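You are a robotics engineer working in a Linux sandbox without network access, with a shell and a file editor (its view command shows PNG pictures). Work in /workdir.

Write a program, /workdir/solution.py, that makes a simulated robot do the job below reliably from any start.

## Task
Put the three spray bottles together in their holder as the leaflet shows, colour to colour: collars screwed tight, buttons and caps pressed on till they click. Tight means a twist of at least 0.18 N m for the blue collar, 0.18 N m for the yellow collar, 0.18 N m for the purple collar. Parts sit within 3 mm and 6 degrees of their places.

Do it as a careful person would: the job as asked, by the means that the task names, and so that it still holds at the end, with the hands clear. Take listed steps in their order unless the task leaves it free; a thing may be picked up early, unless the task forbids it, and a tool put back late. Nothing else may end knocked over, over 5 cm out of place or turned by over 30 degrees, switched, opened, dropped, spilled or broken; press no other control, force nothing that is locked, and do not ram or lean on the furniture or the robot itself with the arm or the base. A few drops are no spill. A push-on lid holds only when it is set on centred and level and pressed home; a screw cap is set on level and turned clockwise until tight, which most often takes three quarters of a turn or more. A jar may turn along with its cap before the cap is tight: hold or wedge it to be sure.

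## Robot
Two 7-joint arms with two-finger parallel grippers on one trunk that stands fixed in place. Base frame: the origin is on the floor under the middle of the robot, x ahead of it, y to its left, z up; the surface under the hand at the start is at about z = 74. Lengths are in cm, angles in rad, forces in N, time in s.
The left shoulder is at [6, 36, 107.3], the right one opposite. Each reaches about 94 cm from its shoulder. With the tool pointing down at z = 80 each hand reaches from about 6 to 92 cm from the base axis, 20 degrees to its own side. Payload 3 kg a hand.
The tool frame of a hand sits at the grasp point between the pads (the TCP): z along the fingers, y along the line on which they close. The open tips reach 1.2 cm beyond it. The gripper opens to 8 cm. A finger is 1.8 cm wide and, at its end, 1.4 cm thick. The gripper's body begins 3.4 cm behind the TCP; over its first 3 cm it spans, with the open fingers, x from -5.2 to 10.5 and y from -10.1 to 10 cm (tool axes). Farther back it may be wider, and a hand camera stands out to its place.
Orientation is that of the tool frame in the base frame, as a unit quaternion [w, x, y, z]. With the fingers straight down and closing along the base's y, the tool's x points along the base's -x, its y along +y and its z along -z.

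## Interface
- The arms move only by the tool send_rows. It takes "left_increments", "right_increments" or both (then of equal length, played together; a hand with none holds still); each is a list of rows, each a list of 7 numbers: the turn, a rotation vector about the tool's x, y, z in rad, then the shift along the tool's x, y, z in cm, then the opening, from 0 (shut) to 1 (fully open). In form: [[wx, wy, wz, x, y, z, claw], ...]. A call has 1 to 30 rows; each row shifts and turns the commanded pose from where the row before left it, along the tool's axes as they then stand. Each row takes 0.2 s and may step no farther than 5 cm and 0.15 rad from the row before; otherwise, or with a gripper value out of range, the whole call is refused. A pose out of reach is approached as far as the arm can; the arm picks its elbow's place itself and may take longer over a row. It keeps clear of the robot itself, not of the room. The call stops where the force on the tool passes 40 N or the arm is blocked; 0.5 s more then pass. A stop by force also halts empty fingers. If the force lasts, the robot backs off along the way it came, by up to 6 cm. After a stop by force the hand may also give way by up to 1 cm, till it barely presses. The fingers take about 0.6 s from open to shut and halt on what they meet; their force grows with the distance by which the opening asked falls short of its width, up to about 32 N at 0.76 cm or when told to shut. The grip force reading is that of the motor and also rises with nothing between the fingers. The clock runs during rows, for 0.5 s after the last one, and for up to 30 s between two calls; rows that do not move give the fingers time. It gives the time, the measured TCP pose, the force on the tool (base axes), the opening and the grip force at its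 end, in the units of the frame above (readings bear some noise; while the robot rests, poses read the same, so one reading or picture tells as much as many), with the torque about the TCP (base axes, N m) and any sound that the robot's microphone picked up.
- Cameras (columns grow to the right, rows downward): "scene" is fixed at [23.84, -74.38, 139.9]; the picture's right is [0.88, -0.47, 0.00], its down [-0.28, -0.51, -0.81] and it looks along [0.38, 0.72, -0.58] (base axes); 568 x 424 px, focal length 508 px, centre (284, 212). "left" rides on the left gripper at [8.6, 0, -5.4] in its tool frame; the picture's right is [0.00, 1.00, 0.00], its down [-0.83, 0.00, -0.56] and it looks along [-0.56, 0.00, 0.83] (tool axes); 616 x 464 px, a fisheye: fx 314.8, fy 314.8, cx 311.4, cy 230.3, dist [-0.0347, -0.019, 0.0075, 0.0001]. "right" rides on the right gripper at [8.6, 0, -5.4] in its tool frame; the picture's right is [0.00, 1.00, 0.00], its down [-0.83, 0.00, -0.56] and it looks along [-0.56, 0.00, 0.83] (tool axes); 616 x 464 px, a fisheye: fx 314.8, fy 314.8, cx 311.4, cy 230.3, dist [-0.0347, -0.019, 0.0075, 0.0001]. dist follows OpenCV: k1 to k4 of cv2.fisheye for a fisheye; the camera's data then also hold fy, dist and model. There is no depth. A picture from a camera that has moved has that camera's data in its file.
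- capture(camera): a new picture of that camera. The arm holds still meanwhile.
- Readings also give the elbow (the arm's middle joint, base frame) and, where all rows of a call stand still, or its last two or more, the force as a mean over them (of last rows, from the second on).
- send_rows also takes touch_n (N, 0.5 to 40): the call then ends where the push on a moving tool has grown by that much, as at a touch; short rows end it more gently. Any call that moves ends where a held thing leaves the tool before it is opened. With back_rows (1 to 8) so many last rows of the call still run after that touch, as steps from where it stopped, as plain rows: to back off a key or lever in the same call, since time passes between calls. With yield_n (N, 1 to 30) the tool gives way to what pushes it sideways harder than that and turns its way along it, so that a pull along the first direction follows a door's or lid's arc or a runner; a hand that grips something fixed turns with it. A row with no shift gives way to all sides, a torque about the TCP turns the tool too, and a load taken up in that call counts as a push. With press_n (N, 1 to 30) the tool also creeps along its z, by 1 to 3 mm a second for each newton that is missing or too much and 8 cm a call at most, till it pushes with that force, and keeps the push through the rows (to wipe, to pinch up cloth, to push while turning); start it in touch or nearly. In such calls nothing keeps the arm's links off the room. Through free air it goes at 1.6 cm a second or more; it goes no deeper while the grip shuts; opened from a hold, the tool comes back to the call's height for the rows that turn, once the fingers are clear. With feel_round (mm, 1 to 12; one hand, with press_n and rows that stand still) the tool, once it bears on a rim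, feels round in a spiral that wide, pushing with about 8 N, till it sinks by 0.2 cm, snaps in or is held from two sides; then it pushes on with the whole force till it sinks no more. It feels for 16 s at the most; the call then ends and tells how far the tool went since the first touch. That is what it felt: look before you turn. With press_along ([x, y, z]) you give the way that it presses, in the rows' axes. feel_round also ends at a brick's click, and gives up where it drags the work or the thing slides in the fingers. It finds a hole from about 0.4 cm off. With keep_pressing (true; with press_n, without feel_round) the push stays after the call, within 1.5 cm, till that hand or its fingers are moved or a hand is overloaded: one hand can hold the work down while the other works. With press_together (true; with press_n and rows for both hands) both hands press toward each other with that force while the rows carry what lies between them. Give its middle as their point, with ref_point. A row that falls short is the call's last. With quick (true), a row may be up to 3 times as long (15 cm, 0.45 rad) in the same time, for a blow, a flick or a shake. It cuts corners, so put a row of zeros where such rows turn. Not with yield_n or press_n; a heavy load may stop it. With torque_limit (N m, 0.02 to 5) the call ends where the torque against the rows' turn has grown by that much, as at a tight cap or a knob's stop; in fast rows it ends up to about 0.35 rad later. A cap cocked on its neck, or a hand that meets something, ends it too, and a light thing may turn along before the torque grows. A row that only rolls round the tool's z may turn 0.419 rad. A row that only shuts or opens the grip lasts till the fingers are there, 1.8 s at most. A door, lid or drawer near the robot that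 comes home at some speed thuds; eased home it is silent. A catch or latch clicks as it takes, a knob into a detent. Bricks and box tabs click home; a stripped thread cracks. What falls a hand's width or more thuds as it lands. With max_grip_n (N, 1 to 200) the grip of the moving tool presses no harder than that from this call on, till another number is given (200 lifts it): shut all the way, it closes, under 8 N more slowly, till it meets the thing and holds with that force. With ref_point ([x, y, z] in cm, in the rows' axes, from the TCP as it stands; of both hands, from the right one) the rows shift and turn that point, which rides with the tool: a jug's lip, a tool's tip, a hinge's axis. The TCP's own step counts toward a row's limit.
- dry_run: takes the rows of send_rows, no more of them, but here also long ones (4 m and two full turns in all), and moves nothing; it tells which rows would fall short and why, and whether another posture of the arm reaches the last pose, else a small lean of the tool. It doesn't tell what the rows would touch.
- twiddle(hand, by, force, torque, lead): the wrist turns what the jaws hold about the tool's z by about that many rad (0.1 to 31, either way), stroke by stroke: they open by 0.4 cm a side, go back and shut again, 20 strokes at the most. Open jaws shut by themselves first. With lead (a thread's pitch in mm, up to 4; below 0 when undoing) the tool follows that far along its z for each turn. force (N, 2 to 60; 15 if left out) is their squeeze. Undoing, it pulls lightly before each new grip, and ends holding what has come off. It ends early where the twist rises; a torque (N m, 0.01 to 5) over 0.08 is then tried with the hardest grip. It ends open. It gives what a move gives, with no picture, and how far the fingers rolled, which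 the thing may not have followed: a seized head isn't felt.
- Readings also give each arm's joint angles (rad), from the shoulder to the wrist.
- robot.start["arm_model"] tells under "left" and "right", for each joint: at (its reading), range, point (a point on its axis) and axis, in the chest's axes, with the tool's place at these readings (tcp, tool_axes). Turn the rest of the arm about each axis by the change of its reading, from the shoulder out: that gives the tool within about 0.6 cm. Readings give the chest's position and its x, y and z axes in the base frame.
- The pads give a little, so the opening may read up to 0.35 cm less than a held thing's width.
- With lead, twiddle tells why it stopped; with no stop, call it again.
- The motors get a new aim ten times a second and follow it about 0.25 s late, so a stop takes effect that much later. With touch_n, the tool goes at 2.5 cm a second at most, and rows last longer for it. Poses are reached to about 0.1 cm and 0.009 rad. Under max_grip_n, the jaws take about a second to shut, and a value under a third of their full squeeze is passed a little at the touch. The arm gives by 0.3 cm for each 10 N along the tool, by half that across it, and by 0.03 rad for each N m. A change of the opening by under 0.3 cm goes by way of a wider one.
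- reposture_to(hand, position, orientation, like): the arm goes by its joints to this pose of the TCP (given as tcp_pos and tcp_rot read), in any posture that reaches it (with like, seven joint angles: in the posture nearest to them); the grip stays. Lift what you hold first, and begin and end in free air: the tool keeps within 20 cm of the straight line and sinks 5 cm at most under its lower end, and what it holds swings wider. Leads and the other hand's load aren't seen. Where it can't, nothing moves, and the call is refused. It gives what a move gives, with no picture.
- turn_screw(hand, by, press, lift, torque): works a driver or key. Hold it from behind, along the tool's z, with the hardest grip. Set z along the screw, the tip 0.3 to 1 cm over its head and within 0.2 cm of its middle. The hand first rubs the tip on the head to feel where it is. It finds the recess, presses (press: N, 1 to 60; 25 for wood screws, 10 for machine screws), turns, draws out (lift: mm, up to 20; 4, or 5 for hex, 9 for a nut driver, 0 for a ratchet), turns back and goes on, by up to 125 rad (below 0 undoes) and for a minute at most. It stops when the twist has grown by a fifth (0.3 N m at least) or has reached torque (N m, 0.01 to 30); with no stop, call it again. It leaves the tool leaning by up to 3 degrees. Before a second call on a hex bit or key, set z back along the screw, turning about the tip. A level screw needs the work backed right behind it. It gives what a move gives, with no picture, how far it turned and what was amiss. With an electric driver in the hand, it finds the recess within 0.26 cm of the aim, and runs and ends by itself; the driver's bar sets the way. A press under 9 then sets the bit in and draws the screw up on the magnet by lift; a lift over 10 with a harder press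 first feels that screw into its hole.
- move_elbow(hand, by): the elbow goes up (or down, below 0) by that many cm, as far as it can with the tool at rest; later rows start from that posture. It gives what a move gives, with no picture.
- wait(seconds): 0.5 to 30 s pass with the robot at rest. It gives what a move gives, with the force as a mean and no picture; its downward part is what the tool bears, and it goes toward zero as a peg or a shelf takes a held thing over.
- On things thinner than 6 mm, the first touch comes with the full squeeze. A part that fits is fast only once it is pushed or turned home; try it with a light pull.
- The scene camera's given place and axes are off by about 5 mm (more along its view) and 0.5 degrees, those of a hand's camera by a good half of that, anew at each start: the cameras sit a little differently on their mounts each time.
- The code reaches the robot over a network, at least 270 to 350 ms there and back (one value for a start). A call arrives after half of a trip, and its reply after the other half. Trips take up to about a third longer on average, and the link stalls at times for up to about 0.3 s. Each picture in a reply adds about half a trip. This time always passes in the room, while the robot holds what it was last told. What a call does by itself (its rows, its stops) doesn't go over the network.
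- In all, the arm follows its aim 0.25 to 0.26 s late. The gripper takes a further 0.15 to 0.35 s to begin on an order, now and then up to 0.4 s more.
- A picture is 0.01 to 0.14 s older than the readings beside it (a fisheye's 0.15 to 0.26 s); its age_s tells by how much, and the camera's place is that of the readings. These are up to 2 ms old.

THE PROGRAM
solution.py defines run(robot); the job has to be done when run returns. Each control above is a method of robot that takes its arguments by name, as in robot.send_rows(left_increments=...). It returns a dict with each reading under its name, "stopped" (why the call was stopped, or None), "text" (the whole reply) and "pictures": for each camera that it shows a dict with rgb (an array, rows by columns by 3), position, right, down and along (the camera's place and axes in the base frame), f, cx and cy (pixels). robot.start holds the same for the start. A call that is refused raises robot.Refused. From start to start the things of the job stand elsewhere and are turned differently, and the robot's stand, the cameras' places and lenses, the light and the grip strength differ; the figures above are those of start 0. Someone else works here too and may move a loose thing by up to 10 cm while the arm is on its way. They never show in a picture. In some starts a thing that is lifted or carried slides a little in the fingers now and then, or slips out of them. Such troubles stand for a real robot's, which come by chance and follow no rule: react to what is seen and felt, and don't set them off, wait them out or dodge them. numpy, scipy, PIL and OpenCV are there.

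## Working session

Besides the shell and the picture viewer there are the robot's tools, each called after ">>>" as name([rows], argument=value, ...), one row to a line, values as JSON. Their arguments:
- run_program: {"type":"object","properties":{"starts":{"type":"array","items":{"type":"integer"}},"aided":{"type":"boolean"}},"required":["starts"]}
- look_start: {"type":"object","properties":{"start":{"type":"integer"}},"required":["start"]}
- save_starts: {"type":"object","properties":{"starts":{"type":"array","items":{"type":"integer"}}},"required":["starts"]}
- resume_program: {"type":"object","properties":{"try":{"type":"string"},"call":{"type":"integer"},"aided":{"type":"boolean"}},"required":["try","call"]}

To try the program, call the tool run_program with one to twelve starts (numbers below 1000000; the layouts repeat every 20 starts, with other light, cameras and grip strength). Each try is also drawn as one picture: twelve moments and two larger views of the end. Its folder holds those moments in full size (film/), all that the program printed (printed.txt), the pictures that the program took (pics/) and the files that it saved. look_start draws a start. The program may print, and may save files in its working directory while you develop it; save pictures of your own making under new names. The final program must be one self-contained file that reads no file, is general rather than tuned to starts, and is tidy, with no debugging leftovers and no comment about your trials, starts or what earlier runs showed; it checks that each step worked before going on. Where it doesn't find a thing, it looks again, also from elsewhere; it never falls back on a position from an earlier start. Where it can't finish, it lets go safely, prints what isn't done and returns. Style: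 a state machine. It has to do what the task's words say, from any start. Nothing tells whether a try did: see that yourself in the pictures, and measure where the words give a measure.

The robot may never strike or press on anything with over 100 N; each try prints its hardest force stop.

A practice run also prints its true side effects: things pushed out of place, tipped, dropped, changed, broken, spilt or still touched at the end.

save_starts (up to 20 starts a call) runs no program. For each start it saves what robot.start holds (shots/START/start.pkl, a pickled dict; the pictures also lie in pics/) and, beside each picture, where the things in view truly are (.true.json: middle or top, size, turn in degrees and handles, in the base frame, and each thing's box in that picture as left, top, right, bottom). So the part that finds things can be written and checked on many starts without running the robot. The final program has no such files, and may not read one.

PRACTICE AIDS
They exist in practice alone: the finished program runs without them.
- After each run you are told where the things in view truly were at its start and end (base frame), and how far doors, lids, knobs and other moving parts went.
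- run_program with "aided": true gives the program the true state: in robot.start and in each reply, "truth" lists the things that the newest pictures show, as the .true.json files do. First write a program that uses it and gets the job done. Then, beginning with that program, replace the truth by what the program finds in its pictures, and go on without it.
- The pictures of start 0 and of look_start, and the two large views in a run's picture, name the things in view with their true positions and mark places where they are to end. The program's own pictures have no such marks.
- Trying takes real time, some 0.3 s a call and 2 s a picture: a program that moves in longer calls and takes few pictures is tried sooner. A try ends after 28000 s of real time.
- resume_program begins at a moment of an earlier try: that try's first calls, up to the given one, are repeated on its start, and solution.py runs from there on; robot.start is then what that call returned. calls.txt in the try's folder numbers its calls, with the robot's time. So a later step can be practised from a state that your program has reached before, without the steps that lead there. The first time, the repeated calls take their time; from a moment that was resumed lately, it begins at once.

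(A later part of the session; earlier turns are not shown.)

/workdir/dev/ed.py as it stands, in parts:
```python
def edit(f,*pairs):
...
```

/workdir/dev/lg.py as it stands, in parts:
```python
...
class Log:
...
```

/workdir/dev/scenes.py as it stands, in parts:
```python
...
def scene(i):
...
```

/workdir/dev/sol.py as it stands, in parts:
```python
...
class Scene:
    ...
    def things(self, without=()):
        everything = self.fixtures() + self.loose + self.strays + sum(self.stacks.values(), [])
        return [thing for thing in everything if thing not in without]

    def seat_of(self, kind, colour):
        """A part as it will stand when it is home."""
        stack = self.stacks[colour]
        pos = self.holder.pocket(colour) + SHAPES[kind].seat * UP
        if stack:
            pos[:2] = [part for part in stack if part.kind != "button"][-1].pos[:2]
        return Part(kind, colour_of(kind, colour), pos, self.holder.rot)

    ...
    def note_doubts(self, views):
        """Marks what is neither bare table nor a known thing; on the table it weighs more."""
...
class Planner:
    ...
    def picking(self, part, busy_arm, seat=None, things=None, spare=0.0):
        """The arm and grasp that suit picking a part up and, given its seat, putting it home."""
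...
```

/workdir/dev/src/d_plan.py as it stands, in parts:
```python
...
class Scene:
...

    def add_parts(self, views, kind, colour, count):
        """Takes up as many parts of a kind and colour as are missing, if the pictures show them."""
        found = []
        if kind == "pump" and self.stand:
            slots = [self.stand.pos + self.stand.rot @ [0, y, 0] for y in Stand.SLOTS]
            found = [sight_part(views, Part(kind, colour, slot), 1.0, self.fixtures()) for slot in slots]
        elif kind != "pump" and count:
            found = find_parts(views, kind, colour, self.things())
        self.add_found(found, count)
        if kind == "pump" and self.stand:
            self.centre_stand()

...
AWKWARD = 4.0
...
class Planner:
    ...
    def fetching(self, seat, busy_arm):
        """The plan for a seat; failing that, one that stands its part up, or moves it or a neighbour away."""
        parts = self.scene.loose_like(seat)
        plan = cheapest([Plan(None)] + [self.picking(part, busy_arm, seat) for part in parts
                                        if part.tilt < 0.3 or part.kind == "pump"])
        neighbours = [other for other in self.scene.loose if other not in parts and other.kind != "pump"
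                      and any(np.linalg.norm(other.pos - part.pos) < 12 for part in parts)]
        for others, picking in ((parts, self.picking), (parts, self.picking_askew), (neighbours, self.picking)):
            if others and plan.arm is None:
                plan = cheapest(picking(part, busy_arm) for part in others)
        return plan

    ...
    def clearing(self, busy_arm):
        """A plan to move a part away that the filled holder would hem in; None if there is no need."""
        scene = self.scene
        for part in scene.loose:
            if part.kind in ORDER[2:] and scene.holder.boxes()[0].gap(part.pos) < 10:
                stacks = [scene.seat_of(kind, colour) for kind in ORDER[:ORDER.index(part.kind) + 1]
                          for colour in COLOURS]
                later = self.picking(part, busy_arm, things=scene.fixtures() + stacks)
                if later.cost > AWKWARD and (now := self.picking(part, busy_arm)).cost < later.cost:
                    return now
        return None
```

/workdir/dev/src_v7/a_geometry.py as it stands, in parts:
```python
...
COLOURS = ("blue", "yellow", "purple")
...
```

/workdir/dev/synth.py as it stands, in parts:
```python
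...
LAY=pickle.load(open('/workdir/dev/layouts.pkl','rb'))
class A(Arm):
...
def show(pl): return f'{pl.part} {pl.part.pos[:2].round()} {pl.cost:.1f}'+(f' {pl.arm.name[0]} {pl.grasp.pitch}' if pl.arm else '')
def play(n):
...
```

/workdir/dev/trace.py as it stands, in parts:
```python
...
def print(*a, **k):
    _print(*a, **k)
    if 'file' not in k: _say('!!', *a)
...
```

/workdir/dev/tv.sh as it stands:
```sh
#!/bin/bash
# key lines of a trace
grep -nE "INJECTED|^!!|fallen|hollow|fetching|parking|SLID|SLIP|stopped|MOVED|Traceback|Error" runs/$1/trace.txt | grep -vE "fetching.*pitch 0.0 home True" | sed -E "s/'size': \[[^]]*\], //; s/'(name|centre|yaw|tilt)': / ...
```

View /workdir/shots/19/pics/000_scene.png

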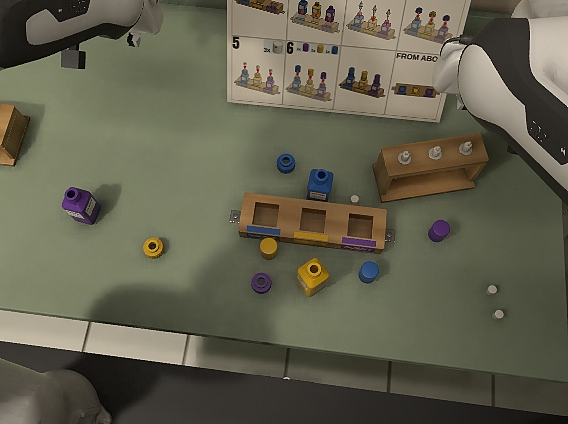

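```bash
cd /workdir; export OMP_NUM_THREADS=1 OPENBLAS_NUM_THREADS=1; cat > /tmp/t3.py <<'E'
import sys; sys.path.insert(0,'/workdir/dev')
from synth import *
L=Log('042_start239')
_,_,bare,cams=LAY[19]
def setup(i):
    v=L[i]; sc=v.scene
    sol.bare_table=lambda views: bare; sc.note_doubts([])
    return sc,Planner(sc,[A(k,cams[k]) for k in('right','left')])
sc,P=setup(16)
part=[p for p in sc.loose if p.kind=='button' and abs(p.pos[0]-49.5)<1][0]
b={p.colour:p for p in sc.loose if p.kind=='bottle'}
import itertools
for r in range(4):
  for cs in itertools.combinations(COLOURS,r):
    t=time.time(); th=sc.things(without=[b[c] for c in cs])
    print(cs,'gone',show(P.picking(part,None,things=th)),'| home',show(P.picking(part,None,things=th+[sc.seat_of('bottle',c) for c in cs])),round(time.time()-t,1))
E
python /tmp/t3.py; grep -n "PALM\|MOUNTS" -A6 dev/src/a_geometry.py | head -60
```

```text
() gone button [50. -9.] inf | home button [50. -9.] inf 5.1
('blue',) gone button [50. -9.] 8.8 l 0.4 | home button [50. -9.] 8.8 l 0.4 4.8
('yellow',) gone button [50. -9.] inf | home button [50. -9.] inf 5.0
('purple',) gone button [50. -9.] inf | home button [50. -9.] inf 5.1
('blue', 'yellow') gone button [50. -9.] 8.8 l 0.4 | home button [50. -9.] inf 4.9
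('blue', 'purple') gone button [50. -9.] 8.8 l 0.4 | home button [50. -9.] inf 4.7
('yellow', 'purple') gone button [50. -9.] inf | home button [50. -9.] inf 4.6
('blue', 'yellow', 'purple') gone button [50. -9.] 8.8 l 0.4 | home button [50. -9.] inf 4.8
358:PALM = [Box.spanning((-2.2, 2.2), (-10.2, 10.2), (-10.5, -3.4), 1.2),
359-        Box.spanning((-3.2, 3.2), (-5.0, 5.0), (-10.5, -4.0), 1.5)]
360:MOUNTS = [Box.spanning((-5.2, 0.0), (-2.0, 2.0), (-8.5, -4.3)),
361-          Box(np.array([8.75, 0.0, -5.6]), turned([0, -0.594, 0]), np.array([1.3, 1.5, 1.25])),
362-          Box.spanning((2.5, 8.0), (-0.8, 0.8), (-10.0, -5.5)),
363-          Box.spanning((-4.6, 4.6), (-4.6, 4.6), (-25.0, -10.0), 4.6),
364-          Box.spanning((-4.2, 4.2), (-9.2, 9.2), (-15.5, -10.5), 1.0)]
```

```bash
cd /workdir; export OMP_NUM_THREADS=1 OPENBLAS_NUM_THREADS=1; cp -r dev/src dev/src_v8; cat > /tmp/e.py <<'E'
import sys; sys.path.insert(0,'/workdir/dev')
from ed import edit
edit('d_plan.py',
('''        neighbours = [other for other in self.scene.loose if other not in parts and other.kind != "pump"
                      and any(np.linalg.norm(other.pos - part.pos) < 12 for part in parts)]
''','''        neighbours = self.scene.neighbours(parts)
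'''),
('''    def add_parts(self, views, kind, colour, count):
''','''    def neighbours(self, parts):
        """The loose parts that stand near some others and could be moved out of their way."""
        return [other for other in self.loose if other not in parts and other.kind != "pump"
                and any(np.linalg.norm(other.pos - part.pos) < 12 for part in parts)]

    def add_parts(self, views, kind, colour, count):
'''),
('''        """A plan to move a part away that the filled holder would hem in; None if there is no need."""
''','''        """A plan to move a part that the filled holder would hem in, or what blocks it; None if there is no need."""
'''),
('''                    return now
        return None''','''                    return now
                for other in scene.neighbours([part]) if later.cost > 2 * AWKWARD else ():
                    freed = self.picking(part, busy_arm, things=scene.things(without=[other]))
                    if freed.cost < later.cost - 1 and (plan := self.picking(other, busy_arm)).arm:
                        return plan
        return None'''))
E
python /tmp/e.py; dev/build.sh trace; cat > /tmp/t4.py <<'E'
import sys; sys.path.insert(0,'/workdir/dev')
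import synth
from synth import *
L=Log('042_start239')
_,_,bare,cams=LAY[19]
def setup(n):
    v=L[16]; sc=v.scene
    sol.bare_table=lambda views: bare; sc.note_doubts([])
    return sc,Planner(sc,[A(k,cams[k]) for k in('right','left')])
synth.make=setup
print(play(0))
E
python /tmp/t4.py; timeout 520 python dev/synth.py 0 60
```

```text
0 ok 25s park blue bottle [50. -3.] 0.3 r 0.0; park button [50. -9.] 8.8 l 0.4
0 ok 9s 
1 ok 4s 
2 ok 6s 
3 ok 10s 
4 ok 6s 
5 ok 3s 
6 ok 9s park button [ 59. -10.] 3.1 l 0.1
7 ok 8s park button [ 38. -19.] 2.6 l 0.0
8 ok 4s 
9 ok 3s 
10 ok 8s park blue cap [43. -2.] 2.7 l -0.1
11 ok 10s park button [54. -5.] 7.1 l -0.1
12 ok 11s 
13 ok 8s 
14 ok 5s 
15 ok 18s 
16 ok 12s park button [39. -5.] 6.1 l -0.1
17 ok 11s 
18 ok 5s 
19 ok 22s park blue bottle [50. -3.] 0.3 r 0.0; park button [50. -9.] 9.6 l 0.4
20 ok 3s 
21 ok 5s 
22 ok 5s 
23 ok 3s 
24 ok 8s park button [49. -1.] 5.5 r -0.1
25 ok 6s 
26 ok 6s park purple cap [ 54. -30.] 2.4 r 0.5
27 ok 3s 
28 ok 3s 
29 ok 7s 
30 ok 6s 
31 ok 13s park yellow cap [ 57. -11.] 1.0 r -0.2; button [ 37. -39.] 15.5 r -0.1
32 ok 3s 
33 ok 9s park button [59. -1.] 3.2 l -0.1; park purple cap [ 61. -22.] 2.6 l 0.5
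34 ok 6s 
35 ok 3s 
36 ok 6s purple collar [ 40. -35.] 7.1 r 0.0
37 ok 3s 
38 ok 4s 
39 ok 5s 
40 ok 3s 
41 ok 5s 
42 ok 11s 
43 ok 11s blue collar [ 40. -28.] 9.5 r -0.1
44 ok 5s park button [ 51. -28.] 4.7 r 0.0
45 ok 5s 
46 ok 6s 
47 ok 5s 
48 ok 4s 
49 ok 4s 
50 ok 9s button [ 50. -27.] 6.1 r -0.1
51 ok 5s 
52 ok 13s park button [44. -6.] 6.6 r 0.0; park button [ 44. -15.] 5.3 l 0.1
53 ok 4s 
54 ok 6s 
55 ok 3s 
56 ok 7s 
57 ok 4s 
58 ok 3s 
59 ok 6s 
```

>>> run_program(starts=[319,339,311,316,306,300,303,305,308,312])

```text
start 319: the program ran to its end; ended at 1434 s after 565 calls; force stops 0; side effects: none; picture: runs/043_start319/film.png
truly, at the start (base frame, cm): blue bottle middle [50.0, -2.5, 78.6], turned -94.0 degrees; spray pump middle [54.7, -16.5, 80.9], turned -73.0 degrees; yellow bottle middle [33.2, -3.1, 78.6], turned -138.0 degrees; spray pump middle [56.3, -21.7, 80.9], turned -73.0 degrees; purple bottle middle [41.0, 39.4, 78.6], turned 82.0 degrees; spray pump middle [57.9, -27.0, 80.9], turned -73.0 degrees; blue collar middle [55.4, 4.3, 75.1], turned -118.0 degrees; spray button middle [31.5, -35.6, 74.7], turned 166.0 degrees; blue cap middle [35.8, -12.7, 75.8], turned 158.0 degrees; yellow collar middle [35.7, 25.7, 75.1], turned 162.0 degrees; spray button middle [35.7, -34.5, 74.7], turned 54.0 degrees; yellow cap middle [37.9, 5.2, 75.8], turned 1.0 degrees; purple collar middle [31.8, 5.7, 75.1], turned -11.0 degrees; spray button middle [49.6, -9.2, 74.7], turned 49.0 degrees; purple cap middle [45.1, -24.8, 75.8], turned -140.0 degrees; pump stand middle [56.3, -21.7, 78.8], turned -73.0 degrees
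truly, at the end (base frame, cm): blue bottle middle [43.8, 6.5, 79.4], turned -91.0 degrees; yellow bottle middle [43.8, -2.1, 79.4], turned 180.0 degrees; spray pump middle [43.7, -10.5, 81.2], turned -59.0 degrees; purple bottle middle [43.8, -10.5, 79.4], turned 88.0 degrees; spray pump middle [43.8, -2.1, 81.2], turned -46.0 degrees; blue collar middle [43.8, 6.5, 83.9], turned 168.0 degrees; spray button middle [43.8, -2.1, 86.6], turned -156.0 degrees; blue cap middle [43.8, 6.5, 86.4], turned 124.0 degrees; yellow collar middle [43.8, -2.1, 83.9], turned 125.0 degrees; yellow cap middle [43.8, -2.1, 86.4], turned 46.0 degrees; purple collar middle [43.8, -10.5, 83.9], turned -48.0 degrees; spray button middle [48.6, -13.6, 74.7], turned -58.0 degrees; purple cap middle [43.0, -32.0, 75.8], turned -139.0 degrees; blue sock peg middle [51.4, 59.1, 78.8], turned -90.0 degrees; blue sock peg middle [51.4, 63.7, 78.8], turned -90.0 degrees; yellow sock peg middle [56.2, 59.1, 78.8], turned -90.0 degrees
park: the button has left the fingers
there is no room to grasp the button
not done: button of the purple bottle: none was found that could be grasped; cap of the purple bottle

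start 339: the program ran to its end; ended at 1057 s after 446 calls; force stops 0; side effects: none; picture: runs/043_start339/film.png
truly, at the start (base frame, cm): blue bottle middle [50.0, -2.5, 78.6], turned -94.0 degrees; spray pump middle [54.7, -16.5, 80.9], turned -73.0 degrees; yellow bottle middle [33.2, -3.1, 78.6], turned -138.0 degrees; spray pump middle [56.3, -21.7, 80.9], turned -73.0 degrees; purple bottle middle [41.0, 39.4, 78.6], turned 82.0 degrees; spray pump middle [57.9, -27.0, 80.9], turned -73.0 degrees; blue collar middle [55.4, 4.3, 75.1], turned -118.0 degrees; spray button middle [31.5, -35.6, 74.7], turned 166.0 degrees; blue cap middle [35.8, -12.7, 75.8], turned 158.0 degrees; yellow collar middle [35.7, 25.7, 75.1], turned 162.0 degrees; spray button middle [35.7, -34.5, 74.7], turned 54.0 degrees; yellow cap middle [37.9, 5.2, 75.8], turned 1.0 degrees; purple collar middle [31.8, 5.7, 75.1], turned -11.0 degrees; spray button middle [49.6, -9.2, 74.7], turned 49.0 degrees; purple cap middle [45.1, -24.8, 75.8], turned -140.0 degrees; pump stand middle [56.3, -21.7, 78.8], turned -73.0 degrees
truly, at the end (base frame, cm): blue bottle middle [43.8, 6.5, 79.4], turned -91.0 degrees; yellow bottle middle [43.8, -2.0, 79.4], turned -180.0 degrees; spray pump middle [43.9, -10.5, 81.2], turned -57.0 degrees; purple bottle middle [43.8, -10.5, 79.4], turned 90.0 degrees; spray pump middle [43.8, -2.0, 81.2], turned -44.0 degrees; blue collar middle [43.8, 6.5, 83.9], turned 148.0 degrees; spray button middle [43.9, -10.5, 86.6], turned -153.0 degrees; blue cap middle [43.8, 6.5, 86.4], turned 123.0 degrees; yellow collar middle [43.8, -2.0, 83.9], turned 126.0 degrees; spray button middle [43.8, -2.0, 86.6], turned 101.0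 degrees; yellow cap middle [43.8, -2.0, 86.4], turned 34.0 degrees; purple collar middle [43.8, -10.5, 83.9], turned -46.0 degrees; purple cap middle [43.8, -10.5, 86.4], turned -123.0 degrees; blue sock peg middle [51.4, 59.1, 78.8], turned -90.0 degrees; yellow sock peg middle [56.2, 59.1, 78.8], turned -90.0 degrees; dryer arm middle [42.5, 65.4, 75.9], turned -90.0 degrees
all three bottles are put together

start 311: the program ran to its end; ended at 1067 s after 452 calls; force stops 0; side effects: none; picture: runs/043_start311/film.png
truly, at the start (base frame, cm): blue bottle middle [51.5, 29.0, 78.6], turned -145.0 degrees; spray pump middle [49.1, -29.9, 80.9], turned -115.0 degrees; yellow bottle middle [43.5, 13.9, 78.6], turned 138.0 degrees; spray pump middle [46.8, -34.9, 80.9], turned -115.0 degrees; purple bottle middle [34.1, 13.1, 78.6], turned 48.0 degrees; spray pump middle [44.4, -39.9, 80.9], turned -115.0 degrees; blue collar middle [41.0, 22.4, 75.1], turned -21.0 degrees; spray button middle [55.3, 5.7, 74.7], turned -50.0 degrees; blue cap middle [57.8, -20.0, 75.8], turned 4.0 degrees; yellow collar middle [67.4, 11.7, 75.1], turned -27.0 degrees; spray button middle [32.5, -3.9, 74.7], turned 67.0 degrees; yellow cap middle [34.7, -14.4, 75.8], turned -154.0 degrees; purple collar middle [38.9, 38.7, 75.1], turned 44.0 degrees; spray button middle [53.5, -4.6, 74.7], turned -95.0 degrees; purple cap middle [68.1, -13.9, 75.8], turned -53.0 degrees; blue sock peg middle [56.4, 59.1, 78.8], turned -90.0 degrees
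truly, at the end (base frame, cm): blue bottle middle [48.8, 6.5, 79.4], turned 179.0 degrees; yellow bottle middle [48.8, -2.0, 79.4], turned 179.0 degrees; spray pump middle [48.9, 6.5, 81.2], turned -79.0 degrees; purple bottle middle [48.8, -10.5, 79.4], turned -1.0 degrees; blue collar middle [48.8, 6.5, 83.9], turned -46.0 degrees; spray button middle [48.8, -10.5, 86.6], turned -26.0 degrees; blue cap middle [48.8, 6.5, 86.4], turned 48.0 degrees; yellow collar middle [48.8, -2.0, 83.9], turned -70.0 degrees; spray button middle [48.9, 6.5, 86.6], turned -162.0 degrees; yellow cap middle [48.8, -2.0, 86.4], turned -153.0 degrees; purple collar middle [48.8, -10.5, 83.9], turned -14.0 degrees; spray button middle [48.9, -2.0, 86.6], turned 124.0 degrees; purple cap middle [48.8, -10.5, 86.4], turned -46.0 degrees; pump stand middle [46.9, -35.0, 78.8], turned -115.0 degrees
all three bottles are put together

start 316: the program ran to its end; ended at 1012 s after 423 calls; force stops 0; side effects: none; picture: runs/043_start316/film.png
truly, at the start (base frame, cm): blue bottle middle [39.1, 35.8, 78.6], turned 2.0 degrees; spray pump middle [41.8, -21.2, 80.9], turned -60.0 degrees; yellow bottle middle [47.0, 30.6, 78.6], turned 49.0 degrees; spray pump middle [44.5, -25.9, 80.9], turned -60.0 degrees; purple bottle middle [32.7, 23.5, 78.6], turned 106.0 degrees; spray pump middle [47.3, -30.7, 80.9], turned -60.0 degrees; blue collar middle [33.0, 13.4, 75.1], turned -89.0 degrees; spray button middle [39.0, -4.9, 74.7], turned 30.0 degrees; blue cap middle [64.3, -36.1, 75.8], turned -4.0 degrees; yellow collar middle [35.1, 43.7, 75.1], turned 71.0 degrees; spray button middle [37.7, 14.1, 74.7], turned -3.0 degrees; yellow cap middle [72.1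, -18.2, 75.8], turned -150.0 degrees; purple collar middle [51.9, 45.1, 75.1], turned 79.0 degrees; spray button middle [33.0, 7.1, 74.7], turned 36.0 degrees; purple cap middle [58.6, -21.1, 75.8], turned 81.0 degrees; spray leaflet middle [69.7, 14.2, 87.3], turned -101.0 degrees
truly, at the end (base frame, cm): blue bottle middle [43.8, 11.5, 79.4], turned -92.0 degrees; spray pump middle [43.8, 11.4, 81.2], turned -35.0 degrees; yellow bottle middle [43.8, 3.0, 79.4], turned -1.0 degrees; spray pump middle [43.8, 3.0, 81.2], turned -39.0 degrees; purple bottle middle [43.8, -5.5, 79.4], turned 89.0 degrees; spray pump middle [43.9, -5.5, 81.2], turned -37.0 degrees; blue collar middle [43.8, 11.5, 83.9], turned -70.0 degrees; spray button middle [43.8, 3.0, 86.6], turned 87.0 degrees; blue cap middle [43.8, 11.5, 86.4], turned 123.0 degrees; yellow collar middle [43.8, 3.0, 83.9], turned -1.0 degrees; spray button middle [43.9, -5.5, 86.6], turned -149.0 degrees; yellow cap middle [43.8, 3.0, 86.4], turned -139.0 degrees; purple collar middle [43.8, -5.5, 83.9], turned 18.0 degrees; spray button middle [43.8, 11.4, 86.6], turned 25.0 degrees; purple cap middle [43.8, -5.5, 86.4], turned 73.0 degrees; dryer arm middle [42.5, 70.5, 75.9], turned -90.0 degrees
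all three bottles are put together

start 306: the program ran to its end; ended at 1031 s after 419 calls; force stops 0; side effects: none; picture: runs/043_start306/film.png
truly, at the start (base frame, cm): blue bottle middle [63.4, 25.9, 78.6], turned 50.0 degrees; spray pump middle [54.6, -39.0, 80.9], turned -87.0 degrees; yellow bottle middle [64.0, -20.9, 78.6], turned 110.0 degrees; spray pump middle [54.9, -44.5, 80.9], turned -87.0 degrees; purple bottle middle [39.8, 19.1, 78.6], turned -17.0 degrees; spray pump middle [55.2, -50.0, 80.9], turned -87.0 degrees; blue collar middle [64.0, -7.5, 75.1], turned -112.0 degrees; spray button middle [47.8, -12.7, 74.7], turned 177.0 degrees; blue cap middle [45.7, -43.3, 75.8], turned 171.0 degrees; yellow collar middle [41.3, -3.1, 75.1], turned -65.0 degrees; spray button middle [59.3, -10.2, 74.7], turned 86.0 degrees; yellow cap middle [42.9, -25.4, 75.8], turned -77.0 degrees; purple collar middle [38.3, -11.0, 75.1], turned 166.0 degrees; spray button middle [60.4, -30.6, 74.7], turned -72.0 degrees; purple cap middle [62.8, -35.4, 75.8], turned 166.0 degrees; pump stand middle [54.9, -44.5, 78.8], turned -87.0 degrees
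truly, at the end (base frame, cm): blue bottle middle [53.8, -3.5, 79.4], turned -1.0 degrees; spray pump middle [53.8, -3.4, 81.2], turned -64.0 degrees; yellow bottle middle [53.9, -12.0, 79.4], turned 179.0 degrees; spray pump middle [53.8, -20.4, 81.2], turned -57.0 degrees; purple bottle middle [53.8, -20.5, 79.4], turned -1.0 degrees; spray pump middle [53.8, -12.0, 81.2], turned -63.0 degrees; blue collar middle [53.8, -3.5, 83.9], turned 132.0 degrees; spray button middle [53.8, -12.0, 86.6], turned 133.0 degrees; blue cap middle [53.8, -3.5, 86.4], turned -148.0 degrees; yellow collar middle [53.9, -12.0, 83.9], turned -90.0 degrees; spray button middle [53.8, -20.4, 86.6], turned 98.0 degrees; yellow cap middle [53.9, -12.0, 86.4], turned -66.0 degrees; purple collar middle [53.8, -20.5, 83.9], turned 27.0 degrees; spray button middle [53.8, -3.4, 86.6], turned -109.0 degrees; purple cap middle [53.8, -20.5, 86.4], turned 143.0 degrees; dryer arm middle [42.9, 55.5, 75.9], turned -90.0 degrees
approach: the purple cap is not where it was seen
all three bottles are put together

start 300: the program ran to its end; ended at 1049 s after 439 calls; force stops 0; side effects: none; picture: runs/043_start300/film.png
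truly, at the start (base frame, cm): blue bottle middle [52.2, 20.0, 78.6], turned 66.0 degrees; spray pump middle [71.9, -32.8, 80.9], turned -73.0 degrees; yellow bottle middle [58.6, 29.8, 78.6], turned 132.0 degrees; spray pump middle [73.6, -38.1, 80.9], turned -73.0 degrees; purple bottle middle [43.8, 25.2, 78.6], turned 65.0 degrees; spray pump middle [75.2, -43.3, 80.9], turned -73.0 degrees; blue collar middle [70.6, -2.6, 75.1], turned 99.0 degrees; spray button middle [64.0, -32.3, 74.7], turned 20.0 degrees; blue cap middle [50.4, -30.2, 75.8], turned -54.0 degrees; yellow collar middle [64.8, 4.1, 75.1], turned -8.0 degrees; spray button middle [63.1, -27.4, 74.7], turned -64.0 degrees; yellow cap middle [67.8, -12.7, 75.8], turned 120.0 degrees; purple collar middle [43.1, 3.7, 75.1], turned 144.0 degrees; spray button middle [43.8, -11.8, 74.7], turned 168.0 degrees; purple cap middle [78.6, -22.8, 75.8], turned -3.0 degrees; pump stand middle [73.6, -38.1, 78.8], turned -73.0 degrees
truly, at the end (base frame, cm): blue bottle middle [58.9, 1.5, 79.4], turned 0.0 degrees; yellow bottle middle [58.7, -6.9, 79.4], turned 0.0 degrees; spray pump middle [58.8, 1.5, 81.2], turned -44.0 degrees; purple bottle middle [58.7, -15.5, 79.4], turned -1.0 degrees; blue collar middle [58.9, 1.5, 83.9], turned -64.0 degrees; blue cap middle [58.9, 1.5, 86.4], turned -31.0 degrees; yellow collar middle [58.7, -6.9, 83.9], turned 112.0 degrees; yellow cap middle [58.7, -6.9, 86.4], turned 7.0 degrees; purple collar middle [58.7, -15.5, 83.9], turned -140.0 degrees; spray button middle [58.8, 1.5, 86.6], turned -103.0 degrees; purple cap middle [58.7, -15.5, 86.4], turned 15.0 degrees; dryer arm middle [43.1, 60.4, 75.9], turned -90.0 degrees; dryer arm middle [47.9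, 60.4, 75.9], turned -90.0 degrees; dryer arm middle [52.7, 60.4, 75.9], turned -90.0 degrees; arm rest middle [50.3, 60.0, 75.2], turned -90.0 degrees; dryer arm middle [57.5, 60.4, 75.9], turned -90.0 degrees
carry: the purple bottle has left the fingers
all three bottles are put together

start 303: the program ran to its end; ended at 1410 s after 581 calls; force stops 0; side effects: none; picture: runs/043_start303/film.png
truly, at the start (base frame, cm): blue bottle middle [51.7, -7.2, 78.6], turned 50.0 degrees; spray pump middle [49.4, -31.3, 80.9], turned -77.0 degrees; yellow bottle middle [59.1, -20.2, 78.6], turned 39.0 degrees; spray pump middle [50.6, -36.6, 80.9], turned -77.0 degrees; purple bottle middle [38.9, 10.4, 78.6], turned 85.0 degrees; spray pump middle [51.8, -42.0, 80.9], turned -77.0 degrees; blue collar middle [35.9, -13.2, 75.1], turned -55.0 degrees; spray button middle [25.1, -52.6, 74.7], turned -174.0 degrees; blue cap middle [61.3, -30.2, 75.8], turned 43.0 degrees; yellow collar middle [31.5, 1.6, 75.1], turned 40.0 degrees; spray button middle [54.0, -48.8, 74.7], turned 29.0 degrees; yellow cap middle [33.0, -51.3, 75.8], turned -46.0 degrees; purple collar middle [27.3, 11.2, 75.1], turned 134.0 degrees; spray button middle [39.7, -43.2, 74.7], turned 8.0 degrees; purple cap middle [38.4, -28.2, 75.8], turned -38.0 degrees; pump stand middle [50.6, -36.6, 78.8], turned -77.0 degrees
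truly, at the end (base frame, cm): blue bottle middle [43.8, -3.5, 79.4], turned -2.0 degrees; yellow bottle middle [43.8, -12.0, 79.4], turned 88.0 degrees; purple bottle middle [43.8, -20.5, 79.4], turned 90.0 degrees; blue collar middle [43.8, -3.5, 83.9], turned -115.0 degrees; blue cap middle [43.8, -3.5, 86.4], turned -50.0 degrees; yellow collar middle [43.8, -12.0, 83.9], turned -13.0 degrees; yellow cap middle [43.8, -12.0, 86.4], turned 53.0 degrees; purple collar middle [43.8, -20.5, 83.9], turned -103.0 degrees; purple cap middle [43.8, -20.5, 86.4], turned -32.0 degrees; blue sock peg middle [51.4, 53.7, 78.8], turned -90.0 degrees; dryer arm middle [42.5, 55.5, 75.9], turned -90.0 degrees; dryer arm middle [37.7, 55.5, 75.9], turned -90.0 degrees; dryer arm middle [32.9, 55.5, 75.9], turned -90.0 degrees; peg stand middle [53.8, 56.0, 77.4], turned -90.0 degrees; arm rest middle [35.3, 55.0, 75.2], turned -90.0 degrees; pump stand middle [50.6, -36.5, 78.8], turned -77.0 degrees
carry: the blue bottle has left the fingers
seat: the blue bottle has slid too far in the fingers
park: the blue bottle has slid too far in the fingers
carry: the yellow collar has left the fingers
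seat: the purple cap does not go home
all three bottles are put together

start 305: the program ran to its end; ended at 935 s after 400 calls; force stops 0; side effects: none; picture: runs/043_start305/film.png
truly, at the start (base frame, cm): blue bottle middle [35.4, -2.4, 78.6], turned -90.0 degrees; spray pump middle [48.2, -36.4, 80.9], turned -56.0 degrees; yellow bottle middle [42.1, -17.8, 78.6], turned 116.0 degrees; spray pump middle [51.2, -40.9, 80.9], turned -56.0 degrees; purple bottle middle [52.2, 17.6, 78.6], turned -138.0 degrees; spray pump middle [54.3, -45.5, 80.9], turned -56.0 degrees; blue collar middle [36.0, 11.0, 75.1], turned -68.0 degrees; spray button middle [66.0, -17.4, 74.7], turned 29.0 degrees; blue cap middle [36.2, -16.3, 75.8], turned -84.0 degrees; yellow collar middle [53.4, 10.1, 75.1], turned 92.0 degrees; spray button middle [36.2, -25.1, 74.7], turned -39.0 degrees; yellow cap middle [32.1, -42.4, 75.8], turned 107.0 degrees; purple collar middle [44.0, 17.6, 75.1], turned 43.0 degrees; spray button middle [60.9, -16.3, 74.7], turned 3.0 degrees; purple cap middle [61.0, -10.5, 75.8], turned -107.0 degrees; pump stand middle [51.2, -40.9, 78.8], turned -56.0 degrees
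truly, at the end (base frame, cm): blue bottle middle [48.8, -3.5, 79.4], turned 0.0 degrees; spray pump middle [48.8, -12.0, 81.2], turned -26.0 degrees; yellow bottle middle [48.8, -12.0, 79.4], turned 91.0 degrees; spray pump middle [48.8, -3.5, 81.2], turned -26.0 degrees; purple bottle middle [48.8, -20.5, 79.4], turned 178.0 degrees; spray pump middle [48.8, -20.5, 81.2], turned -39.0 degrees; blue collar middle [48.8, -3.5, 83.9], turned -81.0 degrees; spray button middle [48.8, -3.5, 86.6], turned 83.0 degrees; blue cap middle [48.8, -3.5, 86.4], turned -84.0 degrees; yellow collar middle [48.8, -12.0, 83.9], turned 67.0 degrees; spray button middle [48.8, -20.5, 86.6], turned -49.0 degrees; yellow cap middle [48.8, -12.0, 86.4], turned 130.0 degrees; purple collar middle [48.8, -20.5, 83.9], turned 5.0 degrees; spray button middle [48.8, -12.0, 86.6], turned 6.0 degrees; purple cap middle [48.8, -20.5, 86.4], turned -107.0 degrees; dryer arm middle [42.7, 55.4, 75.9], turned -90.0 degrees
all three bottles are put together

start 308: the program ran to its end; ended at 948 s after 398 calls; force stops 0; side effects: none; picture: runs/043_start308/film.png
truly, at the start (base frame, cm): blue bottle middle [59.3, -8.1, 78.6], turned 99.0 degrees; spray pump middle [52.5, -24.4, 80.9], turned -112.0 degrees; yellow bottle middle [60.0, 5.2, 78.6], turned 129.0 degrees; spray pump middle [50.4, -29.5, 80.9], turned -112.0 degrees; purple bottle middle [47.8, 25.9, 78.6], turned 10.0 degrees; spray pump middle [48.4, -34.7, 80.9], turned -112.0 degrees; blue collar middle [37.1, -4.6, 75.1], turned -63.0 degrees; spray button middle [37.4, -30.3, 74.7], turned -37.0 degrees; blue cap middle [39.2, -38.1, 75.8], turned -23.0 degrees; yellow collar middle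 [29.2, -5.1, 75.1], turned -166.0 degrees; spray button middle [57.9, -14.9, 74.7], turned -24.0 degrees; yellow cap middle [29.7, -39.4, 75.8], turned 123.0 degrees; purple collar middle [33.3, 5.2, 75.1], turned -110.0 degrees; spray button middle [38.5, -21.2, 74.7], turned -163.0 degrees; purple cap middle [38.9, -13.3, 75.8], turned -101.0 degrees; pump stand middle [50.4, -29.5, 78.8], turned -112.0 degrees
truly, at the end (base frame, cm): blue bottle middle [48.8, 6.5, 79.4], turned 179.0 degrees; yellow bottle middle [48.9, -2.0, 79.4], turned 90.0 degrees; purple bottle middle [48.8, -10.5, 79.4], turned -91.0 degrees; blue collar middle [48.8, 6.5, 83.9], turned -1.0 degrees; spray button middle [48.8, -10.6, 86.6], turned 30.0 degrees; blue cap middle [48.8, 6.5, 86.4], turned -115.0 degrees; yellow collar middle [48.9, -2.0, 83.9], turned 168.0 degrees; spray button middle [48.8, 6.5, 86.6], turned -159.0 degrees; yellow cap middle [48.9, -2.0, 86.4], turned 156.0 degrees; purple collar middle [48.8, -10.5, 83.9], turned 148.0 degrees; spray button middle [48.9, -2.0, 86.6], turned -83.0 degrees; purple cap middle [48.8, -10.5, 86.4], turned -102.0 degrees; blue sock peg middle [56.4, 63.7, 78.8], turned -90.0 degrees; dryer arm middle [42.7, 65.4, 75.9], turned -90.0 degrees; dryer arm middle [37.9, 65.4, 75.9], turned -90.0 degrees; dryer arm middle [47.5, 65.4, 75.9], turned -90.0 degrees
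all three bottles are put together

start 312: the program ran to its end; ended at 920 s after 383 calls; force stops 0; side effects: none; picture: runs/043_start312/film.png
truly, at the start (base frame, cm): blue bottle middle [41.8, 3.6, 78.6], turned 70.0 degrees; spray pump middle [53.9, -30.0, 80.9], turned -87.0 degrees; yellow bottle middle [58.2, 11.5, 78.6], turned -130.0 degrees; spray pump middle [54.2, -35.5, 80.9], turned -87.0 degrees; purple bottle middle [37.6, 26.4, 78.6], turned 57.0 degrees; spray pump middle [54.5, -40.9, 80.9], turned -87.0 degrees; blue collar middle [54.4, -4.1, 75.1], turned 161.0 degrees; spray button middle [41.2, -17.9, 74.7], turned 88.0 degrees; blue cap middle [58.6, -20.3, 75.8], turned 110.0 degrees; yellow collar middle [38.6, 18.9, 75.1], turned -152.0 degrees; spray button middle [42.3, -43.8, 74.7], turned -79.0 degrees; yellow cap middle [45.2, -29.7, 75.8], turned 161.0 degrees; purple collar middle [34.5, -13.2, 75.1], turned 74.0 degrees; spray button middle [32.0, -31.6, 74.7], turned 99.0 degrees; purple cap middle [40.9, -37.7, 75.8], turned -165.0 degrees; pump stand middle [54.2, -35.5, 78.8], turned -87.0 degrees
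truly, at the end (base frame, cm): blue bottle middle [48.8, 1.5, 79.4], turned -2.0 degrees; spray pump middle [48.8, 1.5, 81.2], turned -60.0 degrees; yellow bottle middle [48.8, -7.0, 79.4], turned 178.0 degrees; spray pump middle [48.8, -6.9, 81.2], turned -57.0 degrees; purple bottle middle [48.8, -15.5, 79.4], turned -2.0 degrees; spray pump middle [48.8, -15.4, 81.2], turned -69.0 degrees; blue collar middle [48.8, 1.5, 83.9], turned 179.0 degrees; spray button middle [48.8, -6.9, 86.6], turned 32.0 degrees; blue cap middle [48.8, 1.5, 86.4], turned 77.0 degrees; yellow collar middle [48.8, -7.0, 83.9], turned 172.0 degrees; spray button middle [48.8, 1.5, 86.6], turned -82.0 degrees; yellow cap middle [48.8, -7.0, 86.4], turned -157.0 degrees; purple collar middle [48.8, -15.5, 83.9], turned 137.0 degrees; spray button middle [48.8, -15.4, 86.6], turned 111.0 degrees; purple cap middle [48.8, -15.5, 86.4], turned -145.0 degrees; peg stand middle [58.8, 61.0, 77.4], turned -90.0 degrees
all three bottles are put together
```

```bash
cd /workdir; dev/tv.sh 043_start319 220 | head -40; cat dev/trace.py | head -80
```

```text
65: parking [ 65. -40. 80.29] yaw -0.85 pitch -0.00
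84: fallen blue bottle 3 24.0 [ 65.05 -39.98 78.62] ax [-0. 0. 1.] 0.85 |
94: fallen blue bottle 4 6.0 [ 65.04 -39.96 78.62] ax [ 0. -0. 1.] 0.89 |
108: parking [55. 24. 75.65] yaw -0.24 pitch 0.40
111: l79 t=201.8 n=30 p=[50.12 -6.36 84.82] y=-2.90 pt=0.41 w=0.02 f=[-0.3 -0.2 0. ] mz=0.01 heard: thud stopped in row 7 (left hand): the held thing left the tool
112:!! park: the button has left the fingers
124: fallen button 3 24.0 [ 48.5 -13.61 74.73] ax [-0. -0. -1.] 0.91 | [ 44.64 -15.87 75.72] ax [ 0. 0. -1.] 0.44 | [ 45.73 -15.61 77.92] ax [0. 0. 1.] 0.13 |
136: fallen button 4 6.0
148: fallen button 4 6.0 [ 48.54 -13.56 74.73] ax [-0. 0. -1.] 0.93 |
149: hollow bottom 0.59/0.85
213: l144 t=364.3 n=2 p=[43.9 -1.94 81.03] y=-1.57 pt=0.01 w=4.19 f=[ 0.5 0.3 -0.3] mz=0.01 press_n=7 feel_round=3 the left tool went since the first touch: [0.02, 0.03, -1.96] stopped in row 2 (left hand): it sank and b
222: fetching blue bottle [ 65.04 -39.96 74. ] cost 0.73 right yaw -0.87 pitch 0.1 home True at [ 65.04 -39.96 80.28]
400: twiddle 247 t=638.7 p=[43.74 6.4 84.6 ] y=1.57 w=5.28 fingers rolled: 13.003 strokes: 7 stopped: the twist at the wrist rose to the torque asked for
415: fetching yellow collar [35.69 25.72 74. ] cost 0.84 left yaw -0.39 pitch 0.2 home True at [35.69 25.72 75.65]
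463: twiddle 288 t=756.4 p=[43.73 -1.95 84.58] y=-3.82 w=5.24 fingers rolled: 12.252 strokes: 6 stopped: the twist at the wrist rose to the torque asked for
516: twiddle 323 t=864.4 p=[ 43.71 -10.48 84.61] y=-3.80 w=5.3 fingers rolled: 12.252 strokes: 6 stopped: the twist at the wrist rose to the torque asked for
530: fetching button [ 35.69 -34.44 74. ] cost 1.11 right yaw -0.00 pitch 0.3 home True at [ 35.69 -34.44 75.61]
567: fetching button [ 31.48 -35.59 74. ] cost 1.30 right yaw -0.00 pitch 0.5 home True at [ 31.48 -35.59 75.68]
584: SLID [44.65 -1.19 87.68] tilt 0.406 off [ 0.75 0.78 -0.95] px 13.8 sup [0.44, 0.41, 0.42, 0.54, 0.85, 0.5]
588: SLID [44.61 -1.15 89.14] tilt 0.422 off [ 0.75 0.79 -0.96] px 13.9 sup [0.44, 0.47, 0.85, 0.74, 0.54, 0.76]
596: SLID [43.74 -1.87 88.84] tilt 0.002 off [-0.01 0.01 0.27] px 0.6 sup [0.88, 0.96]
621: fetching purple cap [ 45.12 -24.7 74. ] cost 0.00 right yaw 0.49 pitch 0.0 home False at [ 45.12 -24.7 76.6 ]
630: parking [ 43. -32. 76.59] yaw 0.50 pitch -0.01
647: fallen purple cap 3 24.0 [ 42.96 -31.92 75.8 ] ax [-0. 0. 1.] 0.88 | [41.94 -9.49 75.54] ax [ 0.97 -0.25 -0. ] 0.00 |
657: fallen purple cap 4 6.0 [ 42.96 -31.92 75.8 ] ax [-0. 0. 1.] 0.87 |
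658: hollow top 0.01/0.69 top 0.01/0.70 top 0.01/0.86 top 0.01/0.86
660: fetching button [ 48.54 -13.56 75.45] cost inf 
661:!! there is no room to grasp the button
672: fallen button 3 24.0 [68.15 5.65 75.5 ] ax [-0.96 -0.24 -0.12] 0.27 | [40.38 5.64 77.91] ax [0. 0. 1.] 0.22 | [41.8 3.75 80.48] ax [ 0.86 0.5 -0.12] 0.16 |
680: fallen button 3 24.0 [ 57.31 -48.13 74.75] ax [1. 0.09 0. ] 0.69 | [ 45.01 -16.61 75.73] ax [-0. -0. -1.] 0.53 | [ 73.58 -48.03 74.75] ax [-1. 0.06 0. ] 0.34 |
686: fallen button 3 6.0 [ 57.39 -48.53 74.75] ax [0.03 1. 0. ] 0.50 | [ 60.08 -49.38 74.75] ax [0.99 0.17 0. ] 0.33 | [ 63.93 -48.55 74.72] ax [0. 0. 1.] 0.15 |
687: hollow top 0.02/0.66 top 0.03/0.68
699: fallen button 4 6.0 [ 45.41 -12.22 74.75] ax [ 0.96 -0.27 0. ] 0.00 |
700: hollow
709: fallen button 3 24.0 [ 44.13 -15.64 75.73] ax [-0. -0. 1.] 0.52 | [65.55 10.52 81.94] ax [-0.01 -1. 0.02] 0.29 | [67.21 14.16 77.76] ax [ 0.92 -0.39 0.09] 0.20 |
719: fallen button 4 6.0 [ 48.81 -12.07 74.73] ax [-0. -0. -1.] 0.35 |
720: hollow bottom 0.12/0.95 bottom 0.01/0.82
730: fallen button 3 24.0 [ 23.33 -48.54 74.75] ax [-1. 0.02 0. ] 0.39 | [ 21.16 -36.86 74.72] ax [ 0. -0. 1.] 0.39 | [ 47.9 -51.22 74.75] ax [-0.91 0.41 -0. ] 0.33 |
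738: fallen button 3 24.0 [21.54 19.26 74.75] ax [0.02 1. 0. ] 0.52 | [ 21.53 -12.1 74.75] ax [-0.11 -0.99 -0. ] 0.51 | [21.56 20.48 74.75] ax [-0.01 1. -0. ] 0.50 |
749: fallen button 3 24.0 [33.04 60.99 77.57] ax [-0.05 -1. -0.05] 0.57 | [38.26 62.81 74.75] ax [-0.06 1. 0. ] 0.57 | [11.18 39.47 74.75] ax [ 0.88 0.48 -0. ] 0.51 |


# ---- development tracing
import pickle as _pickle, time as _time, traceback as _tb, copy as _copy
np.set_printoptions(precision=2, suppress=True, linewidth=220)
_LOG, _JOB, _CALLS, _SEEN = [], [], [0], {}
_out = open('trace.txt', 'w')
def _say(*a):
    print(*a, file=_out, flush=True)
def _state(job):
    d = {k: v for k, v in job.__dict__.items() if k not in ('robot', 'arms', 'arm', 'views', 'plan', 'planner', 'parking')}
    d['part'] = job.plan.part
    d['scene'] = dict(job.scene.__dict__, doubt=None)
    def plain(x):
        if isinstance(x, (Part, Holder, Stand, Leaflet)): return (type(x).__name__, _copy.deepcopy(x.__dict__))
        if isinstance(x, dict): return {k: plain(v) for k, v in x.items()}
        if isinstance(x, list): return [plain(v) for v in x]
        return x if isinstance(x, (int, float, str, tuple, np.ndarray, type(None))) else None
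    return plain(d)
def _look(self):
    r = self.robot.capture(camera=self.name); pic = r['pictures'][self.name]; _CALLS[0] += 1; self.listen(r)
    if 'heard' in r['text']: _say('   HEARD IN LOOK', [l for l in r['text'].split('\n') if 'heard' in l])
    v = View(pic, self.camera, self.width); v.n = len(_LOG)
    p = dict(pic); p['rgb'] = cv2.imencode('.jpg', np.asarray(pic['rgb']), [cv2.IMWRITE_JPEG_QUALITY, 98, cv2.IMWRITE_JPEG_SAMPLING_FACTOR, cv2.IMWRITE_JPEG_SAMPLING_FACTOR_444])[1]
    _LOG.append(dict(cam=self.name, pic=p, p=self.pose.pos, R=self.rot, w=self.width, truth=r.get('truth'), call=_CALLS[0], tag=_JOB[1],
                     corr=self.camera.correction.copy(), seat=(self.camera.seat_pos, self.camera.seat_rot), tint=self.camera.table_tint, job=_state(_JOB[0])))
    tr = ''
    job = _JOB[0]
    if r.get('truth') and job.plan and job.plan.part and _JOB[1] != 'map':
        me = job.lost or job.plan.part; ts = [t for t in r['truth'] if t['name'] == ('spray' if me.colour == 'white' else me.colour) + ' ' + me.kind]
        if ts:
            t = min(ts, key=lambda t: np.linalg.norm(np.array(t['centre']) - self.pose.pos)); tr = f"TRUE {t['centre']} foot {t['foot_top_z'][0]} yaw {t['yaw']} tilt {t['tilt']}"
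            if job.held:
                c = v.tool_rot.T @ (np.array(t['centre']) - v.tool_pos); m = job.held.at((job.held.shape.top + job.held.shape.bottom) / 2)
                tr += f' DIN {c - m}' + (' SLIP' if np.linalg.norm(c - m) > 0.25 or t['tilt'] > 2 else '')
    for t in r.get('truth') or []:
        c = np.array(t['centre']); old = _SEEN.setdefault(t['name'], [])
        if all(np.linalg.norm(c - o) > 0.6 for o in old):
            near_hand = any(np.linalg.norm((c - a.pose.pos)[:2]) < 1.5 for a in job.arms) and _JOB[1] in ('seat', 'release', 'screw', 'carry')
            if not near_hand and _JOB[1] not in ('survey', 'calibrate', 'map') and any(k in t['name'] for k in SHAPES): _say('   MOVED', t, [o.tolist() for o in old[:3]])
            old.append(c)
    _say(f'   look #{v.n} call {_CALLS[0]}', tr)
    return v
Arm.look = _look
_send = Arm.send
def _send2(self, steps, turn=0.0, **o):
    r = _send(self, steps, turn, **o); _CALLS[0] += 1
    ex = [l[:110] for l in self.reply['text'].split('\n') if not l.startswith(('time_s', 'left_', 'right_', 'chest', 'left joints', 'right joints', 'stops so far'))]
    ex = ['TOUCH' if 'changed by as much' in l else l for l in ex]
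    _say(f"   {self.name[0]}{_CALLS[0]} t={self.reply['time_s']} n={len(steps)} p={self.pose.pos} y={self.pose.yaw:.2f} pt={self.pose.pitch:.2f} w={self.width} f={self.force.round(1)} mz={self.twist_felt} q35={self.joints[2]:.1f},{self.joints[4]:.1f}", *[f'{k}={x}' for k, x in o.items() if k != 'press_along'], *ex)
    return r
Arm.send = _send2
_tw = Arm.twiddle
def _tw2(self, *a):
    r = _tw(self, *a); _CALLS[0] += 1
    ex = [l[:160] for l in self.reply['text'].split('\n') if not l.startswith(('time_s', 'left_', 'right_', 'chest', 'left joints', 'right joints', 'stops so far'))]
    _say(f"   twiddle {_CALLS[0]} t={self.reply['time_s']} p={self.pose.pos} y={self.pose.yaw:.2f} w={self.width}", *ex)
    return r
Arm.twiddle = _tw2
def _wrap(name, show):
    f = getattr(Job, name)
    def g(self, *a, **k):
        r = f(self, *a, **k); _say('  ', name, show(self, a, r)); return r
    setattr(Job, name, g)
def _wrap_state(name):
    f = getattr(Job, name)
    def g(self):
        _JOB[:] = [self, name]; _say(name.upper(), self.steps[:1], f'cpu {_time.process_time():.0f}'); return f(self)
    setattr(Job, name, g)
for _s in State:
    if _s is not State.DONE: _wrap_state(_s.name.lower())
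_wrap('sight_seat', lambda s, a, r: f'{r.pos} err {(r.pos - a[1].pos)}')
def _wrapc(cls, name, show):
    f = getattr(cls, name)
    def g(self, *a, **k):
        r = f(self, *a, **k); _say('  ', name, show(self, a, r)); return r
    setattr(cls, name, g)
def _plan(s, a, r): return r and f'{r.part} {r.part and r.part.pos} cost {r.cost:.2f} ' + (f'{r.arm.name} yaw {r.grasp.yaw:.2f} pitch {r.grasp.pitch} home {r.homeward} at {r.grasp.pos}' if r.arm else '')
_wrapc(Planner, 'fetching', _plan); _wrapc(Planner, 'clearing', _plan); _wrapc(Planner, 'screwing', _plan)
_wrapc(Planner, 'parking', lambda s, a, r: r and f'{r.pos} yaw {r.yaw:.2f} pitch {r.pitch:.2f}')
```

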